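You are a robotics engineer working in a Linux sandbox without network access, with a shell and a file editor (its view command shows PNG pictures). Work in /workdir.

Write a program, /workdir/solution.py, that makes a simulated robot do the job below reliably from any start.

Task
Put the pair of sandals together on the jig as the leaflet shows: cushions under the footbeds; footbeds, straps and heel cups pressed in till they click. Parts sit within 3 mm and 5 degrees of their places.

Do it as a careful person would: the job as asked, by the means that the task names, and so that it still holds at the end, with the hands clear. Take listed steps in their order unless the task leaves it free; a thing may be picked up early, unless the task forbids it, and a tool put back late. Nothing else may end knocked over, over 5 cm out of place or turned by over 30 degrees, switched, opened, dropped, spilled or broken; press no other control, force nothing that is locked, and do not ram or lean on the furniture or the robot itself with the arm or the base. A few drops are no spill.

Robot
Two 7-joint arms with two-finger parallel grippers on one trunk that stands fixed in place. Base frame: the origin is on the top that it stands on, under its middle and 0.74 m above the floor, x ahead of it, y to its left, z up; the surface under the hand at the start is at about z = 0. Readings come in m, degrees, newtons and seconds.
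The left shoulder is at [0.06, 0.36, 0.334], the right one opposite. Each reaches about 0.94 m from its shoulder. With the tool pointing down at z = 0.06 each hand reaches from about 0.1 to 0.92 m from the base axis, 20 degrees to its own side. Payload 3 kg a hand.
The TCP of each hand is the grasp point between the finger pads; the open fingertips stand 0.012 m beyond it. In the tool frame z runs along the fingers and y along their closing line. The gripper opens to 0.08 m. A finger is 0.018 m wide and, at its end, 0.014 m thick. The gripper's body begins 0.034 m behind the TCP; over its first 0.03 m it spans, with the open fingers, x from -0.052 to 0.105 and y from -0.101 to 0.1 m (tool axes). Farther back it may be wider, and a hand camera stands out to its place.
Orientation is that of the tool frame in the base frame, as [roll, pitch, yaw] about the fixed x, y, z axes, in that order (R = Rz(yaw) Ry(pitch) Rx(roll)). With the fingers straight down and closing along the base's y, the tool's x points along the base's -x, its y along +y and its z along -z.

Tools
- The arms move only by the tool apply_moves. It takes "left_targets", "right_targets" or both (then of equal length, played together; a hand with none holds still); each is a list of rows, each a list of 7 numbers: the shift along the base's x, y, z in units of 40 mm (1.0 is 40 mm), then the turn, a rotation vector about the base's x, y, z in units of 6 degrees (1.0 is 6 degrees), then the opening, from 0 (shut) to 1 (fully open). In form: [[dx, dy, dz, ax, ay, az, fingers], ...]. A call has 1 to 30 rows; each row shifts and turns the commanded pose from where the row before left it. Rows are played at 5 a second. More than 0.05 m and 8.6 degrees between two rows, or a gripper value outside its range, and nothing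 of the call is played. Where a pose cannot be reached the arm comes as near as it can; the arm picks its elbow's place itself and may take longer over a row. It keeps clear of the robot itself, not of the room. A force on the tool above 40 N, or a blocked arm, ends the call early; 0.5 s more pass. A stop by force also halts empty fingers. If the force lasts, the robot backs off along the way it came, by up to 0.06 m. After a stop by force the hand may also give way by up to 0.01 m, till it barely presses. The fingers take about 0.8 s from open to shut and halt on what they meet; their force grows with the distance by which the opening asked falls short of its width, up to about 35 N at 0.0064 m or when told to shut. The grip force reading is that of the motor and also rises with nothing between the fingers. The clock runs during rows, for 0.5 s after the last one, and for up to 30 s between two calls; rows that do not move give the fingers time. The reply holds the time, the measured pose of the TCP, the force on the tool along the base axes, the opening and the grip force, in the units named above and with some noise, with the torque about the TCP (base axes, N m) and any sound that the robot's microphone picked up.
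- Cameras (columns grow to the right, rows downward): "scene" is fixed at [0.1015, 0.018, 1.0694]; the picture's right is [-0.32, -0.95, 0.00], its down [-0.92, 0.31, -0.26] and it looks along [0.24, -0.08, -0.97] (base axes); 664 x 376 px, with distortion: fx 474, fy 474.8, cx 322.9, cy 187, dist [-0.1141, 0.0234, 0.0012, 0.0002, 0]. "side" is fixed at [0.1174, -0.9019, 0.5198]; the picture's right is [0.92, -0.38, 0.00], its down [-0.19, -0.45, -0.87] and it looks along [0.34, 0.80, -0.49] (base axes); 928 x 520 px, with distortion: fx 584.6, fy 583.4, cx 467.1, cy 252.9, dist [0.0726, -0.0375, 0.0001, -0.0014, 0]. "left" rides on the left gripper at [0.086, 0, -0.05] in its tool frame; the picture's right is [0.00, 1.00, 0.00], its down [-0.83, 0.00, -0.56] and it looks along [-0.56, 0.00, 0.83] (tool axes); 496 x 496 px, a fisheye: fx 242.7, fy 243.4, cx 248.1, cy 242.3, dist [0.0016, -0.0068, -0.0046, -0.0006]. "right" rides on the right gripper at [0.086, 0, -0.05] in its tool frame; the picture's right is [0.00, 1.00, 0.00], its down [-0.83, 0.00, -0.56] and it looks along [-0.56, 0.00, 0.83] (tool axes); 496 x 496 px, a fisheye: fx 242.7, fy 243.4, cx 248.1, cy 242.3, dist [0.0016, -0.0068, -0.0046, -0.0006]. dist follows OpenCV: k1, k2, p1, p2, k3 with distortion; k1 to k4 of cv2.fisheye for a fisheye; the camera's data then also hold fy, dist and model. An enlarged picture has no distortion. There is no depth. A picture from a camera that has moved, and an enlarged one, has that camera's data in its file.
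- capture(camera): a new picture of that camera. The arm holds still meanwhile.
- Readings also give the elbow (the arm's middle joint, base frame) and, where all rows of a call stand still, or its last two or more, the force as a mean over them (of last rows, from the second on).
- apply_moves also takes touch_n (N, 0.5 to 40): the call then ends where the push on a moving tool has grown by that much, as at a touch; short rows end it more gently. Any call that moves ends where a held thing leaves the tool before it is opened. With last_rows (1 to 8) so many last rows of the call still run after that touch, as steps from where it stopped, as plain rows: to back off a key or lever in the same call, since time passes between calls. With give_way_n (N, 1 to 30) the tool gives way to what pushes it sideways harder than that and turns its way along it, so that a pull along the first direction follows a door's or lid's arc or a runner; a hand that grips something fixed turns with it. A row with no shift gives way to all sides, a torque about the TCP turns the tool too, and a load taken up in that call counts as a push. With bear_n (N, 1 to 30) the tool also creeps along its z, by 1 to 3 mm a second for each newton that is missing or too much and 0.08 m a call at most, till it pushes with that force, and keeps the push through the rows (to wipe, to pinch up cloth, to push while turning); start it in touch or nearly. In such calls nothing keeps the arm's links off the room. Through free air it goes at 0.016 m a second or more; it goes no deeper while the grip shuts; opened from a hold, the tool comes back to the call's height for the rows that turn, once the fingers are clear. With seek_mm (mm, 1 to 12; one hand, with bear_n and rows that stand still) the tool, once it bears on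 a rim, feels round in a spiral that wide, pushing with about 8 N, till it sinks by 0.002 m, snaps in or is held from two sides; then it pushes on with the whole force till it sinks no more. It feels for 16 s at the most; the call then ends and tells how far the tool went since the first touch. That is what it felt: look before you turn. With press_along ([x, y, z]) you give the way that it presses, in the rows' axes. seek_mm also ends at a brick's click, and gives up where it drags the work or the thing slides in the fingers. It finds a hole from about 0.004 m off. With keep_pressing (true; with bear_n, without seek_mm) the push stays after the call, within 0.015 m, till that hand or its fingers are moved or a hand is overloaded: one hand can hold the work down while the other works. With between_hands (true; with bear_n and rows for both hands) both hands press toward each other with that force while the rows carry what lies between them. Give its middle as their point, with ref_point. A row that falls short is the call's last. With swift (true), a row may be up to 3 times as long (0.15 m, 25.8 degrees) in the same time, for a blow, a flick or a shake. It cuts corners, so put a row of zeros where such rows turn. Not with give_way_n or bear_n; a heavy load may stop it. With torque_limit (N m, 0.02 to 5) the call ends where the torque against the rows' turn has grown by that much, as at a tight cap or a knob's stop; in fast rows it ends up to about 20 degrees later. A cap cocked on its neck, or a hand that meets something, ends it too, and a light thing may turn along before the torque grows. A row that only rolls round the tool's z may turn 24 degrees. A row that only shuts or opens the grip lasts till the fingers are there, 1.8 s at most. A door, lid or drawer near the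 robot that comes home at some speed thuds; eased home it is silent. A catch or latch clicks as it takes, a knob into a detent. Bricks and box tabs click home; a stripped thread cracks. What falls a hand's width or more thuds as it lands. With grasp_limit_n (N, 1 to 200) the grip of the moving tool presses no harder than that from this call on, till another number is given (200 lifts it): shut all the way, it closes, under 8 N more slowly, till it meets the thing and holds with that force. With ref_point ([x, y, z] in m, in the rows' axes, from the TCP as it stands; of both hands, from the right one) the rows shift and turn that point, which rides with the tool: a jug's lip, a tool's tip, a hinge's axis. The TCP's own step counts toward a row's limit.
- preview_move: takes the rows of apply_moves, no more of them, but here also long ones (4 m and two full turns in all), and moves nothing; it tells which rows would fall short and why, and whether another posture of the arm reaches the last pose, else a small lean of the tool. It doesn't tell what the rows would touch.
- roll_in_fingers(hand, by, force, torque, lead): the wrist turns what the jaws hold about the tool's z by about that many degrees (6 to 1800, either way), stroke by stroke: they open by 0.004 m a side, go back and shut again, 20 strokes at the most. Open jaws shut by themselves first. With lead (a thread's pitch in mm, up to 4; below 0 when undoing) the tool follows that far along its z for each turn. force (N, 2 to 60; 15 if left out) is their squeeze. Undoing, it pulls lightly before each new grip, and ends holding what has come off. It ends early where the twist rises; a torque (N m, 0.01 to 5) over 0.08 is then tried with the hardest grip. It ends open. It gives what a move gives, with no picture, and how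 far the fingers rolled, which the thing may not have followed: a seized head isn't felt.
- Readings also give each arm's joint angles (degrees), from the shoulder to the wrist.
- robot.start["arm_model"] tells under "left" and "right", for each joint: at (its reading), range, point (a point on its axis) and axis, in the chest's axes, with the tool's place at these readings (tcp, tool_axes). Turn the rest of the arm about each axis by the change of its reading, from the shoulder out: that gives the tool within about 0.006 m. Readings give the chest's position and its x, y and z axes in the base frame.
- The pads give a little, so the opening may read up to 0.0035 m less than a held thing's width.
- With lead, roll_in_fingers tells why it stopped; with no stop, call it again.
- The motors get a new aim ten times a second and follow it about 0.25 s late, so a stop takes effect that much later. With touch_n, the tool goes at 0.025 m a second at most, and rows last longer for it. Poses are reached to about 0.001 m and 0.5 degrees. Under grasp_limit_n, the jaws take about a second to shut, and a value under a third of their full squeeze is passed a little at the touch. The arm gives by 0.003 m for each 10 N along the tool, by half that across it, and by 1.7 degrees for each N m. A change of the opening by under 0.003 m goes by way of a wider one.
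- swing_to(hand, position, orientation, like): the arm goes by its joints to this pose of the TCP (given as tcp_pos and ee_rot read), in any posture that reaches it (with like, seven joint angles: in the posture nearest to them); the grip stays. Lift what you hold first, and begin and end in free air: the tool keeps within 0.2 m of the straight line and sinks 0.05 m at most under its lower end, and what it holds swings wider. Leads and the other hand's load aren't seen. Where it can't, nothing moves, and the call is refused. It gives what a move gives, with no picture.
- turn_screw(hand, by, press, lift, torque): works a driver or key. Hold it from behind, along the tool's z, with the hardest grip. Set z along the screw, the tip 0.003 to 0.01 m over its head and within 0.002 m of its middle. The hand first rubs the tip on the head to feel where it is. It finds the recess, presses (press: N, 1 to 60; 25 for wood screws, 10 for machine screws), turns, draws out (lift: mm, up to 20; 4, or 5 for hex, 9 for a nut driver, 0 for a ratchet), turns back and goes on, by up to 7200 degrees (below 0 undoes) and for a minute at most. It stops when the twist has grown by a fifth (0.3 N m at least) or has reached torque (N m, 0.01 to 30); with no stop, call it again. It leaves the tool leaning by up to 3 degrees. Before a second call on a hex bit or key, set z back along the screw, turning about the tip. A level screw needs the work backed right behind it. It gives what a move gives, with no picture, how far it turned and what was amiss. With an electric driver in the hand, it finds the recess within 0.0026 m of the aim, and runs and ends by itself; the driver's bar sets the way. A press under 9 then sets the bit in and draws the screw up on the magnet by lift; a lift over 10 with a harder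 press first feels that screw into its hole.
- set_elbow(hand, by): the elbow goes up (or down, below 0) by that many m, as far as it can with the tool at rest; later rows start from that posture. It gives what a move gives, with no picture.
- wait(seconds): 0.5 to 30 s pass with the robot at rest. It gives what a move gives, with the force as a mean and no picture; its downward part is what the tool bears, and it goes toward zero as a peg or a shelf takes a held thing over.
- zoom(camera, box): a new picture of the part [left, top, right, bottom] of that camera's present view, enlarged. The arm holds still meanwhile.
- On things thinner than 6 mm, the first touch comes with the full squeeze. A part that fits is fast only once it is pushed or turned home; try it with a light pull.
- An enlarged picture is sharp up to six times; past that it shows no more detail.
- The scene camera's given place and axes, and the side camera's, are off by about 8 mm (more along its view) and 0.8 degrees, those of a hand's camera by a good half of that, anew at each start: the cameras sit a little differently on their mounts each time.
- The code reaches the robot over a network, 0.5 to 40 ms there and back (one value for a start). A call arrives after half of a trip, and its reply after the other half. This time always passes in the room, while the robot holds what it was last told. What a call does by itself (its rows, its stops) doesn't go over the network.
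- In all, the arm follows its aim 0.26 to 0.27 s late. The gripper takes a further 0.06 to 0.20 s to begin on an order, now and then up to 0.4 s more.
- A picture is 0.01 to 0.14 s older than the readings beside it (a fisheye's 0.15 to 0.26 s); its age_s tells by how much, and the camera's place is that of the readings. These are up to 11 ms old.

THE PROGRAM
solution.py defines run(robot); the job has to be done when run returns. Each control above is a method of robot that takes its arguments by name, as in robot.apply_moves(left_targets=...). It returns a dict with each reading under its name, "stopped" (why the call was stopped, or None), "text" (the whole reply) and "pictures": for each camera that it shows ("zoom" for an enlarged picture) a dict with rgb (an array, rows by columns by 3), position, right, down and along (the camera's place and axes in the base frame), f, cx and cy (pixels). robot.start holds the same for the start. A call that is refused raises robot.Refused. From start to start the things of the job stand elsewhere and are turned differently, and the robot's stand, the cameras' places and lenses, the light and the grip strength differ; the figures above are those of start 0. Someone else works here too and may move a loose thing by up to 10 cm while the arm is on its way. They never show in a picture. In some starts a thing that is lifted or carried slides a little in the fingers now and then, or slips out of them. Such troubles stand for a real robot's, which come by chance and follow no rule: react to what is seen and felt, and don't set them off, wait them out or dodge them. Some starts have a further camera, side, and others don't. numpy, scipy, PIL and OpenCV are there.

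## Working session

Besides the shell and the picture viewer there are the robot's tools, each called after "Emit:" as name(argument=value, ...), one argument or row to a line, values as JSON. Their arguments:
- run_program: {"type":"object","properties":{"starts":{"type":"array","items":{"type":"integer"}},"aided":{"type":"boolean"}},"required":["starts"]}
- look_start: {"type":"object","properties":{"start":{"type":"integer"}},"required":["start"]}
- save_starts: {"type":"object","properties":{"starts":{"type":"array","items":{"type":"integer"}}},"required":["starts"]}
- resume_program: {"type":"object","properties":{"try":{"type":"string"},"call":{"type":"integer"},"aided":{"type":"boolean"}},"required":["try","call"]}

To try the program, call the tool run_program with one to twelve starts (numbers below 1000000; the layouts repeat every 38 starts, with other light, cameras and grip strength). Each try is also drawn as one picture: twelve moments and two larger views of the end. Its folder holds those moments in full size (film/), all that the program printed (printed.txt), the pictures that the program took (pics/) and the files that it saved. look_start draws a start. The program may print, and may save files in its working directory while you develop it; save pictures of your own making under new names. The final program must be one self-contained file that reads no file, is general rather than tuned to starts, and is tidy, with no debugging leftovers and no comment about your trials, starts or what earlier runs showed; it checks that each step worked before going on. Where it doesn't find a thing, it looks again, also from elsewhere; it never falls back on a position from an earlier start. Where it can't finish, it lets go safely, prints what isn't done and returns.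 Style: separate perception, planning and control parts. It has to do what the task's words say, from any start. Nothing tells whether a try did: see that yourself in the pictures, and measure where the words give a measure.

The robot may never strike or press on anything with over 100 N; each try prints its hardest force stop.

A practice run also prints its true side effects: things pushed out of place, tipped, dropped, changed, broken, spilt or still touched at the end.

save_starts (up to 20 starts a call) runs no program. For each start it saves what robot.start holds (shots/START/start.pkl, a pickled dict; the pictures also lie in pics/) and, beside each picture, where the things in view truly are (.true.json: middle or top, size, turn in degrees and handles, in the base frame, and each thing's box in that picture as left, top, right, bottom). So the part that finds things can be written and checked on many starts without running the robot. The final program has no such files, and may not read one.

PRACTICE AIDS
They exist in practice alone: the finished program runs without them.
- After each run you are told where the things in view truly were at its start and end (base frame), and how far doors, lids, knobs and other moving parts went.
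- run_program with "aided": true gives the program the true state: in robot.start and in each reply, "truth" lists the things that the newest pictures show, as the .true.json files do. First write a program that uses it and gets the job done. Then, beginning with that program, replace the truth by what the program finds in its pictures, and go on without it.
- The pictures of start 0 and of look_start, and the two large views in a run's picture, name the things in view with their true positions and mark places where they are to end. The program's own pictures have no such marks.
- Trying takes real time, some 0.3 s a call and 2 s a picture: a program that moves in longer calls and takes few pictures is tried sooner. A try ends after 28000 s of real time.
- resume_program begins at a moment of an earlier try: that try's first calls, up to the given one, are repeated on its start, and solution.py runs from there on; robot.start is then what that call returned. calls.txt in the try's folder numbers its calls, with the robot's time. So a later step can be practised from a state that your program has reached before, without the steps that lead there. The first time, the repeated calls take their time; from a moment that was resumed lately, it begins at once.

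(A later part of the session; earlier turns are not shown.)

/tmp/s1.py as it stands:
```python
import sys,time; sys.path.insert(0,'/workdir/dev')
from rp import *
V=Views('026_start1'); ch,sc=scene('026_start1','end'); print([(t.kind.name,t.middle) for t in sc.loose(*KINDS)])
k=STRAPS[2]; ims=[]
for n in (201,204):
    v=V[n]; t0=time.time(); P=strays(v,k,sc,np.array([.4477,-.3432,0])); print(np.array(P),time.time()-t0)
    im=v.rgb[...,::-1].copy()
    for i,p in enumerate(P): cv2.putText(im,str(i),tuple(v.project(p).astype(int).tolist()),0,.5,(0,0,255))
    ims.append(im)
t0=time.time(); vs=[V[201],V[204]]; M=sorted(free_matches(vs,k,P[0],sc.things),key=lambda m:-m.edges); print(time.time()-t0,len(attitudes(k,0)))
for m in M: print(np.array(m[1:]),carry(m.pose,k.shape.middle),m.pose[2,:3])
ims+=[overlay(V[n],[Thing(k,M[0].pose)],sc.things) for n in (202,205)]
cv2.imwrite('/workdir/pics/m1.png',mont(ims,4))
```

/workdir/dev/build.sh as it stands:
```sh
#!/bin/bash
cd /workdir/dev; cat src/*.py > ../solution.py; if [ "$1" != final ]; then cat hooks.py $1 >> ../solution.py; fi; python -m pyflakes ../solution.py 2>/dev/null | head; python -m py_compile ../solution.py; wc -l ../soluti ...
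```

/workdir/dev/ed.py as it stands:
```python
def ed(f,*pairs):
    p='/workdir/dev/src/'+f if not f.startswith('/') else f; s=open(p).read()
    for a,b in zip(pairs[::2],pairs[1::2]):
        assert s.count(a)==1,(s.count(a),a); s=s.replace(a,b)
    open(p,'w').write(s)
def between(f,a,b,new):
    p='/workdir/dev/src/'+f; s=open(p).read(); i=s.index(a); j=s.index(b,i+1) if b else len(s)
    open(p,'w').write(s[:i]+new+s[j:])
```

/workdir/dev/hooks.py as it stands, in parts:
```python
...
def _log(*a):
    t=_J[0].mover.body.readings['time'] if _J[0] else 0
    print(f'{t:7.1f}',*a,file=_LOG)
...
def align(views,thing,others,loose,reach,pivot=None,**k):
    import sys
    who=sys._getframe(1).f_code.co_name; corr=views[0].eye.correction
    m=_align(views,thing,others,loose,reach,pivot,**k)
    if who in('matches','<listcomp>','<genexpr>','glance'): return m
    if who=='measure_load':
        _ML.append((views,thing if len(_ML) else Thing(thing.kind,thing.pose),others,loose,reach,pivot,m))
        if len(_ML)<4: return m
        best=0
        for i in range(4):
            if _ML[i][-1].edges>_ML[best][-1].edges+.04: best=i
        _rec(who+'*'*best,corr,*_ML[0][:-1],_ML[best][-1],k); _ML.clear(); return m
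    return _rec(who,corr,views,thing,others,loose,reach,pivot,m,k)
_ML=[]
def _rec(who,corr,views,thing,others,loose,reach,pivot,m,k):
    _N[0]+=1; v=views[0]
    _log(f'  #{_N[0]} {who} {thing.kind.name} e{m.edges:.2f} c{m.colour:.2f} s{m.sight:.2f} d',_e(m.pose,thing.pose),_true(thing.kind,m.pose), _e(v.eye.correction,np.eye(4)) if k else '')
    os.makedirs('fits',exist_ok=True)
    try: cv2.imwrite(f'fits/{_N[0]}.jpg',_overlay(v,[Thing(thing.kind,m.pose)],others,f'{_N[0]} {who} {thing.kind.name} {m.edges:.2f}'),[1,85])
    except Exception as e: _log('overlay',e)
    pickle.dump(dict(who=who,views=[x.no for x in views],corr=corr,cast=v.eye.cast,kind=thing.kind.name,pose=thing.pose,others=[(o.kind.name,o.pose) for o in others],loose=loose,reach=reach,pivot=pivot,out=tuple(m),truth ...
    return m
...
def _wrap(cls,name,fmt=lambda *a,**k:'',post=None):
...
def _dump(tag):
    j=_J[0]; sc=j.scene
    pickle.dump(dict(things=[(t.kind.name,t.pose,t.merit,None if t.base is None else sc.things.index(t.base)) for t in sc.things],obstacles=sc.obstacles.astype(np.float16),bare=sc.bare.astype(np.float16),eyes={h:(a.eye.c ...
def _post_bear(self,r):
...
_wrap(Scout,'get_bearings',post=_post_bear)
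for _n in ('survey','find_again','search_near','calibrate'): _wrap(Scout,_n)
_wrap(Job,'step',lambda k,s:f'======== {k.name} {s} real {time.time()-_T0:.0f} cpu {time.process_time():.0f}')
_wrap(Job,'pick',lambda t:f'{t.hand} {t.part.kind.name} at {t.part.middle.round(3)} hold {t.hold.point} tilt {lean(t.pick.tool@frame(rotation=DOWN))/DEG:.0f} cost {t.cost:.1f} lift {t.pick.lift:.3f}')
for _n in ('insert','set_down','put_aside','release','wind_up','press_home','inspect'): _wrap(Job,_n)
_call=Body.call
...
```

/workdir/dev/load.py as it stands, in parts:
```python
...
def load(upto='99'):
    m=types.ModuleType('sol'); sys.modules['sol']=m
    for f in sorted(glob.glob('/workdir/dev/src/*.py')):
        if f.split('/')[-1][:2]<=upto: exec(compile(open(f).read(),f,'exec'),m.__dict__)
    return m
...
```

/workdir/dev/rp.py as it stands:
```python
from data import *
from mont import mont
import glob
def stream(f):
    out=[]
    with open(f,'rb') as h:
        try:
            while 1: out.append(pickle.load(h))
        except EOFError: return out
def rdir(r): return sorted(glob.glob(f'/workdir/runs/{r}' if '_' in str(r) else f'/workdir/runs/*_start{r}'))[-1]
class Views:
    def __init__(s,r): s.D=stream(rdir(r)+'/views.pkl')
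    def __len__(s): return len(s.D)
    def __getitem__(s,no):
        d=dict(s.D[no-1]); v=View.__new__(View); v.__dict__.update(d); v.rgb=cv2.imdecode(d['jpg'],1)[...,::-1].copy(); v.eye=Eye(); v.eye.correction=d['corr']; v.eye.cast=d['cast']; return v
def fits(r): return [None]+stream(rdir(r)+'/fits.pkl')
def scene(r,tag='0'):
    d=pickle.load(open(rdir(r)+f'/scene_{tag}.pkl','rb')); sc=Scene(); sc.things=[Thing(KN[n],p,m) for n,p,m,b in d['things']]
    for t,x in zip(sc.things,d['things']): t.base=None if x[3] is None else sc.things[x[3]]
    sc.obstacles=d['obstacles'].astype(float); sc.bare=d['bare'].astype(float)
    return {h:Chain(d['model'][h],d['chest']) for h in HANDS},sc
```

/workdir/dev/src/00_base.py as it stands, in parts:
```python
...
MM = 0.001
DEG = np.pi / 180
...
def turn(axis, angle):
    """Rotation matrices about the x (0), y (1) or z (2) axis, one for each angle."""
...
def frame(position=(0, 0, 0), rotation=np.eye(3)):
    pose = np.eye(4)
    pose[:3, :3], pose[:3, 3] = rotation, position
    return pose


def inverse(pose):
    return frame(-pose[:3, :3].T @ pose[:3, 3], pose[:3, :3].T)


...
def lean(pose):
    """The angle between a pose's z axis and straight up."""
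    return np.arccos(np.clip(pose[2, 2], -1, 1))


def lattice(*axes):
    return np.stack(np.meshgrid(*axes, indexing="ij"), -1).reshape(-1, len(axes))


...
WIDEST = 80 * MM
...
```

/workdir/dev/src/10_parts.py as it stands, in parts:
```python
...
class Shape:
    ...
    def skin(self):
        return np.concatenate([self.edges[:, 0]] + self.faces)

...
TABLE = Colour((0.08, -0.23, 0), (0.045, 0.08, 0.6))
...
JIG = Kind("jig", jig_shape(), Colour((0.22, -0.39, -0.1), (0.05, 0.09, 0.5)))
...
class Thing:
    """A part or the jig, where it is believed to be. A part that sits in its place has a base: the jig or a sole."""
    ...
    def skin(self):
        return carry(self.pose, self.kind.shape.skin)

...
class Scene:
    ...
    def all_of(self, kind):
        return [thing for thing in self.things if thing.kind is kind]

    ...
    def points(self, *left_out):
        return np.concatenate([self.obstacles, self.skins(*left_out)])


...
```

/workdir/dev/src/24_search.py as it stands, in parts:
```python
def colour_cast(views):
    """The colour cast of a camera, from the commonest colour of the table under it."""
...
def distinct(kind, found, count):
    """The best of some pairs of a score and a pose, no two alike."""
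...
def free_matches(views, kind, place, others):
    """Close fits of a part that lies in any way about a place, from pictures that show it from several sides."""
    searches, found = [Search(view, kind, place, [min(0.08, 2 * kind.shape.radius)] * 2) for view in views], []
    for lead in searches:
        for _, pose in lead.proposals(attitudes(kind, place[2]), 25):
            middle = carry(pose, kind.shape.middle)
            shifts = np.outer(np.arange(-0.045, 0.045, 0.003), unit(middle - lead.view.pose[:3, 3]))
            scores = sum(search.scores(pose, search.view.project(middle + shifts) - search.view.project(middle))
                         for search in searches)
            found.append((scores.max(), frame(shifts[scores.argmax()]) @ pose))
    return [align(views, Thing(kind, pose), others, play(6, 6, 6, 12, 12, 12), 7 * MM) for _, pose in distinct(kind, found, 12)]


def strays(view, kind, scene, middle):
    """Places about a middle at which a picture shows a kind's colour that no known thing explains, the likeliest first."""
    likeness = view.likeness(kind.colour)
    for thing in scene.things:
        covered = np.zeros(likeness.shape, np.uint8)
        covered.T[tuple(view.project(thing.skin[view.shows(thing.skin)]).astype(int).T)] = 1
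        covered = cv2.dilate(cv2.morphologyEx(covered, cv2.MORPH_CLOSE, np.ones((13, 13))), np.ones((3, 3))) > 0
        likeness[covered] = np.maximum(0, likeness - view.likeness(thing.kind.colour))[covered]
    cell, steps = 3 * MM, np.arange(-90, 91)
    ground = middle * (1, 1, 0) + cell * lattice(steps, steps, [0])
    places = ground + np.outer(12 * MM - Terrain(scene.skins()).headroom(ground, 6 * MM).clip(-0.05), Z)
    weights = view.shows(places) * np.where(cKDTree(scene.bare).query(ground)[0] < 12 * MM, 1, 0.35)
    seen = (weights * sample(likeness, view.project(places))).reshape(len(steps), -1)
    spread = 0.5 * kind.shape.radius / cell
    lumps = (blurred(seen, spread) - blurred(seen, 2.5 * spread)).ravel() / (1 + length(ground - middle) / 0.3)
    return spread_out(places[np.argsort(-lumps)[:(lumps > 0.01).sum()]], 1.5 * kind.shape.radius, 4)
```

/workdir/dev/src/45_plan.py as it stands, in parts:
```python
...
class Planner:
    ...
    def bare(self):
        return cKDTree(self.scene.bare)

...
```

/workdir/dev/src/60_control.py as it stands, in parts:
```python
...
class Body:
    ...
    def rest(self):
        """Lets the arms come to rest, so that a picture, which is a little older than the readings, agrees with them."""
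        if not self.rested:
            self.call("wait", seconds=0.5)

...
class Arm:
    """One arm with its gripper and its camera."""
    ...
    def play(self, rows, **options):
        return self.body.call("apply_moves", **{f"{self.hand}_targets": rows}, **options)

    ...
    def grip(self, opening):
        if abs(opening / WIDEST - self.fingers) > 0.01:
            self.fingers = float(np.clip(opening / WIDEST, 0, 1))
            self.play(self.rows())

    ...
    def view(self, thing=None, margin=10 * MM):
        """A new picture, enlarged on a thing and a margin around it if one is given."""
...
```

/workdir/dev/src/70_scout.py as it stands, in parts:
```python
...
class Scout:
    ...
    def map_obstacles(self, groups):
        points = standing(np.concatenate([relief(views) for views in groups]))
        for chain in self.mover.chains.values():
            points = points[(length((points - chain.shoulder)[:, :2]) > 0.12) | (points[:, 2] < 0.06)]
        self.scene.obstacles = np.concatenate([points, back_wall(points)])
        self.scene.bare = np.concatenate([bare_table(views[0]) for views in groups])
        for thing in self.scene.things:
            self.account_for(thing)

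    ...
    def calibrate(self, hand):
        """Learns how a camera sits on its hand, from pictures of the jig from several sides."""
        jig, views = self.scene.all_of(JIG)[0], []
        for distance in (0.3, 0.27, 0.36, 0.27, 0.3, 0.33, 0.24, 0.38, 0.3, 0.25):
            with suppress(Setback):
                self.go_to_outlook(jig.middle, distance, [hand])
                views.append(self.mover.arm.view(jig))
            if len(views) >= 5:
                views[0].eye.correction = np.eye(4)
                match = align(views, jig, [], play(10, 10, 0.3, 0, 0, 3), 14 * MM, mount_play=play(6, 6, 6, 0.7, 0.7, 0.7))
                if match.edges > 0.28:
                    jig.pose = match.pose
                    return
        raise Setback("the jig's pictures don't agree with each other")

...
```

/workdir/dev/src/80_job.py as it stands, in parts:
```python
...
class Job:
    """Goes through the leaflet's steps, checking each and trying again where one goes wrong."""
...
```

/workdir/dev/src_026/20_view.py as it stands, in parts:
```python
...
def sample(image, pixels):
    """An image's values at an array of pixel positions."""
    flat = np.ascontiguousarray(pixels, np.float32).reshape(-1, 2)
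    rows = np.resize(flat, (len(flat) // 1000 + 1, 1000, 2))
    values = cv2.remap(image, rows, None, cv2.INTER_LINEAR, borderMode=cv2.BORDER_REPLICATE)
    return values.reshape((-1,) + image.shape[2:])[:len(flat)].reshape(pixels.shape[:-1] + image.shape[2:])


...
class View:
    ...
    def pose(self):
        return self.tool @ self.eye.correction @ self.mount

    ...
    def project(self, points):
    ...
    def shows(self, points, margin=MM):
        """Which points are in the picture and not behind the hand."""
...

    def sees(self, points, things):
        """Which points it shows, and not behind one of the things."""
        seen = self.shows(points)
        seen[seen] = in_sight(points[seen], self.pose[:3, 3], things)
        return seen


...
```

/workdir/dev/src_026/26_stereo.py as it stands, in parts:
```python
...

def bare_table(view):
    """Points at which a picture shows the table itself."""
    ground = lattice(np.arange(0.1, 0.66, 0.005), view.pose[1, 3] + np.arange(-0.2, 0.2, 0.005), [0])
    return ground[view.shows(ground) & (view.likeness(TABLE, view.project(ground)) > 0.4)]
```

View /workdir/pics/m1.png

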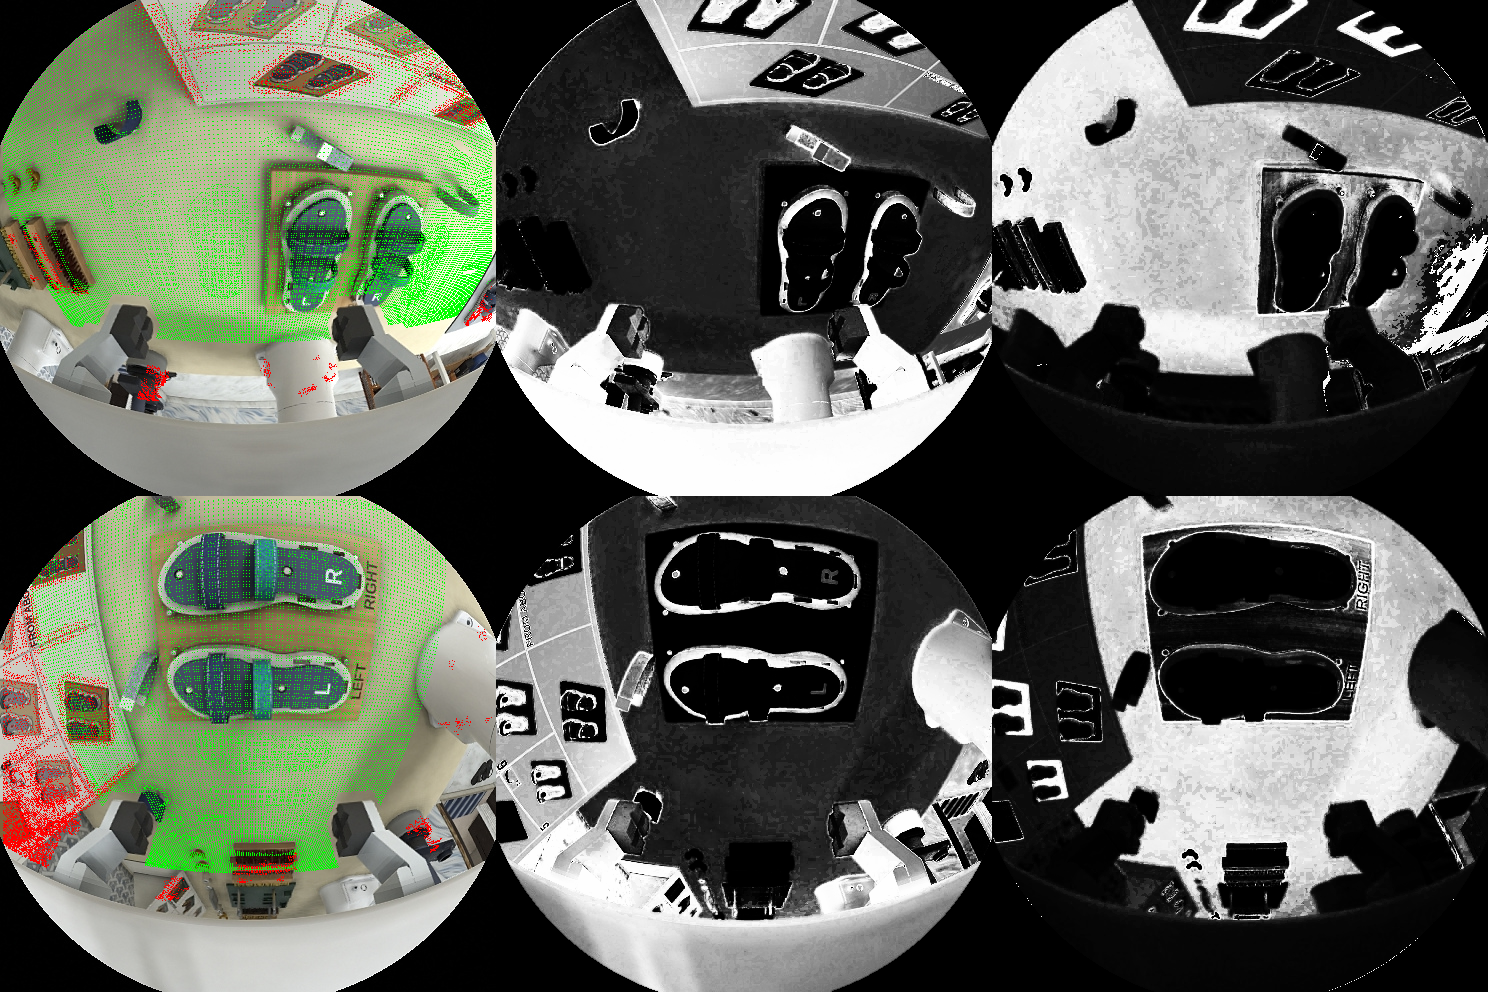

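```bash
cd /workdir/dev; python - <<'E'
from ed import *
ed('24_search.py','''        covered = np.zeros(likeness.shape, np.uint8)
        covered.T[tuple(view.project(thing.skin[view.shows(thing.skin)]).astype(int).T)] = 1
        covered = cv2.dilate(cv2.morphologyEx(covered, cv2.MORPH_CLOSE, np.ones((13, 13))), np.ones((3, 3))) > 0
        likeness[covered] = np.maximum(0, likeness - view.likeness(thing.kind.colour))[covered]
''','''        covered = view.cover(thing.skin, 13)
        likeness[covered] *= 1 - view.likeness(thing.kind.colour)[covered]
    likeness[view.cover(scene.obstacles, 55)] *= 0.2
''')
ed('20_view.py','''    def sees(self, points, things):''','''    def cover(self, points, gaps):
        """The pixels that some points cover, with gaps of so many pixels between them filled."""
        mask = np.zeros(self.rgb.shape[:2], np.uint8)
        mask.T[tuple(self.project(points[self.shows(points)]).astype(int).T)] = 1
        return cv2.erode(cv2.dilate(mask, np.ones((gaps + 2,) * 2)), np.ones((gaps,) * 2)) > 0

    def sees(self, points, things):''')
ed('26_stereo.py','''def bare_table(view):
    """Points at which a picture shows the table itself."""
    ground = lattice(np.arange(0.1, 0.66, 0.005), view.pose[1, 3] + np.arange(-0.2, 0.2, 0.005), [0])
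    return ground[view.shows(ground) & (view.likeness(TABLE, view.project(ground)) > 0.4)]
''','''def bare_table(view, obstacles):
    """Points at which a picture shows the table itself."""
    ground = lattice(np.arange(0.1, 0.66, 0.005), view.pose[1, 3] + np.arange(-0.2, 0.2, 0.005), [0])
    likeness = view.likeness(TABLE) * ~view.cover(obstacles, 15)
    return ground[view.shows(ground) & (sample(likeness, view.project(ground)) > 0.4)]


''')
ed('70_scout.py','bare_table(views[0]) for','bare_table(views[0], points) for','''        jig, views = self.scene.all_of(JIG)[0], []
''','''        jig, arm, views = self.scene.all_of(JIG)[0], self.mover.arms[hand], []
''','''                views.append(self.mover.arm.view(jig))
''','''                views.append(arm.view(jig))
                if not arm.eye.cast.any():
                    arm.eye.cast = colour_cast([arm.view()])
''','views[0].eye.correction = np.eye(4)','arm.eye.correction = np.eye(4)')
E
sed -i 's/v=V\[n\]; t0/v=V[n]; v.eye.cast=colour_cast([v]); V.D[n-1]["cast"]=v.eye.cast; print(v.eye.cast); t0/' /tmp/s1.py; timeout 300 python /tmp/s1.py | head -18
```

```text
[('ankle strap', array([ 0.282, -0.442,  0.049])), ('heel cup', array([ 0.577, -0.706,  0.026])), ('heel cup', array([ 0.516, -0.119,  0.026]))]
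[-0.042  0.062]
[[ 0.475 -0.34   0.012]
 [ 0.421 -0.61   0.012]
 [ 0.634 -0.433  0.012]
 [ 0.433 -0.547  0.012]] 0.3487706184387207
[-0.041  0.06 ]
[[ 0.487 -0.334  0.012]
 [ 0.538 -0.229  0.012]
 [ 0.442 -0.355  0.054]
 [ 0.541 -0.451  0.012]] 0.34562110900878906
4.562365770339966 70
[0.76  0.861 1.   ] [ 0.479 -0.338  0.025] [-0.009  0.93  -0.369]
[0.653 0.852 1.   ] [ 0.478 -0.337  0.029] [ 0.004  0.85  -0.526]
[0.587 0.839 1.   ] [ 0.477 -0.34   0.023] [-0.002  0.324  0.946]
[0.574 0.788 1.   ] [ 0.477 -0.34   0.026] [-0.007  0.97  -0.243]
[0.561 0.796 1.   ] [ 0.479 -0.338  0.024] [ 0.01   0.663 -0.749]
[0.559 0.778 1.   ] [ 0.478 -0.338  0.018] [-0.021  0.417 -0.909]
```

View /workdir/pics/m1.png

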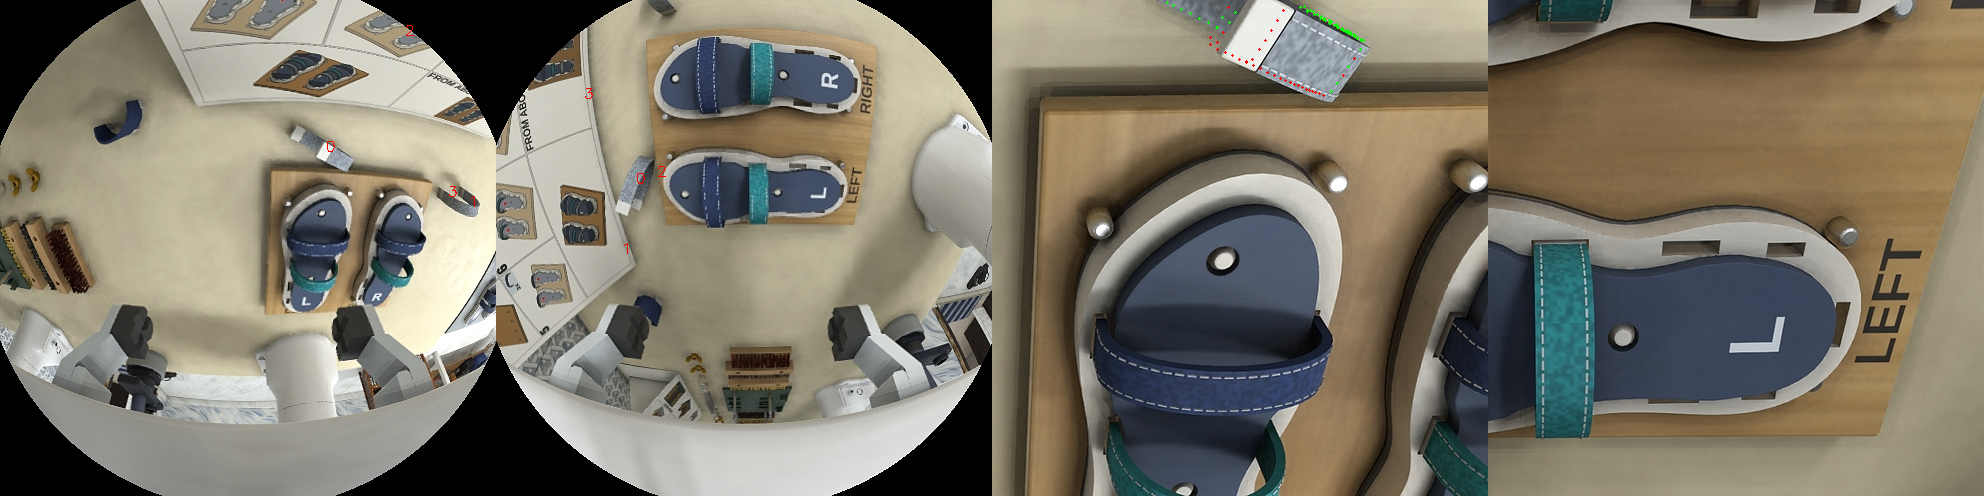

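```bash
cd /workdir/dev; python - <<'E'
from ed import *
ed('24_search.py','''    return [align(views, Thing(kind, pose), others, play(6, 6, 6, 12, 12, 12), 7 * MM) for _, pose in distinct(kind, found, 12)]
''','''
    def fitted(poses):
        return [align(views, Thing(kind, pose), others, play(6, 6, 6, 12, 12, 12), 7 * MM) for pose in poses]

    matches, middle = fitted(pose for _, pose in distinct(kind, found, 12)), frame(kind.shape.middle)
    for best in sorted(matches, key=lambda match: -match.edges)[:1]:
        matches += fitted(best.pose @ middle @ frame(rotation=turn(axis, angle * DEG)) @ inverse(middle)
                          for axis, angle in product(range(3), (-14, 14, 180)))
    return matches
''')
H='/workdir/dev/hooks.py'
s=open(H).read()
a=s.index("    if who in('matches'"); b=s.index("_ML=[]")
s=s[:a]+'''    if _IN: _ML.append((views,Thing(thing.kind,thing.pose),list(others),loose,reach,pivot,m)); return m
    if who in('matches','<listcomp>','<genexpr>','glance','fitted'): return m
    return _rec(who,corr,views,thing,others,loose,reach,pivot,m,k)
_IN=[]
def _group(name):
    f=getattr(Scout,name)
    def g(self,*a):
        _IN.append(1); _ML.clear()
        try: return f(self,*a)
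        finally:
            _IN.clear()
            if _ML:
                i=max(range(len(_ML)),key=lambda i:_ML[i][-1].edges+any(t.pose is _ML[i][-1].pose for t in self.scene.things))
                _rec(name+(f'*{i}' if i else ''),_ML[0][0][0].eye.correction,*_ML[0][:-1],_ML[i][-1],{})
    setattr(Scout,name,g)
for _n in ('measure_load','sits','study'): _group(_n)
'''+s[b:]
s=s.replace("('survey','find_again','search_near','calibrate'): _wrap(Scout,_n)","('survey','calibrate'): _wrap(Scout,_n)\n_wrap(Scout,'search_near',lambda p,k:f'{p.round(3)} {[x.name for x in k]}')\n_wrap(Scout,'study',lambda g:f'{g.kind.name} {g.middle.round(3)} {g.merit:.2f}')")
s=s.replace("('insert','set_down','put_aside','release','wind_up','press_home','inspect')","('insert','set_down','lower_here','wind_up','inspect')")
s=s.replace("hold {t.hold.point} tilt","lean {lean(t.part.pose)/DEG:.0f} hold {np.round(t.hold.point)} w{t.hold.width:.0f} tilt")
s=s.replace("_wrap(Job,'pick',lambda t:f'","_wrap(Job,'pick',lambda t:_dump('t%d'%_J[0].mover.body.readings['time']) or f'")
s=s.replace("obstacles=sc.obstacles.astype(np.float16),bare=sc.bare.astype(np.float16)","obstacles=sc.obstacles.astype(np.float16)[:0 if tag[0]=='t' else None],bare=sc.bare.astype(np.float16)[:0 if tag[0]=='t' else None]")
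open(H,'w').write(s)
ed('/workdir/dev/rp.py',"    sc.obstacles=d","    if tag[0]=='t': e=pickle.load(open(rdir(r)+'/scene_0.pkl','rb')); d.update(obstacles=e['obstacles'],bare=e['bare'])\n    sc.obstacles=d")
open('/workdir/dev/drops.py','w').write('''
# practice only: let go of some parts on their way, to exercise the recovery
_R=np.random.default_rng(); _DROP=[False]; _step=Job.step; _swing=Arm.swing
def _s(self,kind,side):
    _DROP[0]=_R.random()<.55; return _step(self,kind,side)
Job.step=_s
def _w(self,posture,*a):
    if _DROP[0] and _J[0].mover.load:
        _DROP[0]=False; _swing(self,self.posture+_R.uniform(.15,.9)*(posture-self.posture)); _log('INJECTED DROP')
        self.grip(WIDEST); self.body.rest(); self.grip(0); self.body.let_slip=True; return 'the held thing left the tool'
    return _swing(self,posture,*a)
Arm.swing=_w
''')
E
./build.sh drops.py; df -h /workdir | tail -1; du -sh ../runs
```

```text
2191 ../solution.py
/dev/vda        252G  3.3G   78G   4% /
1.6G	../runs
```

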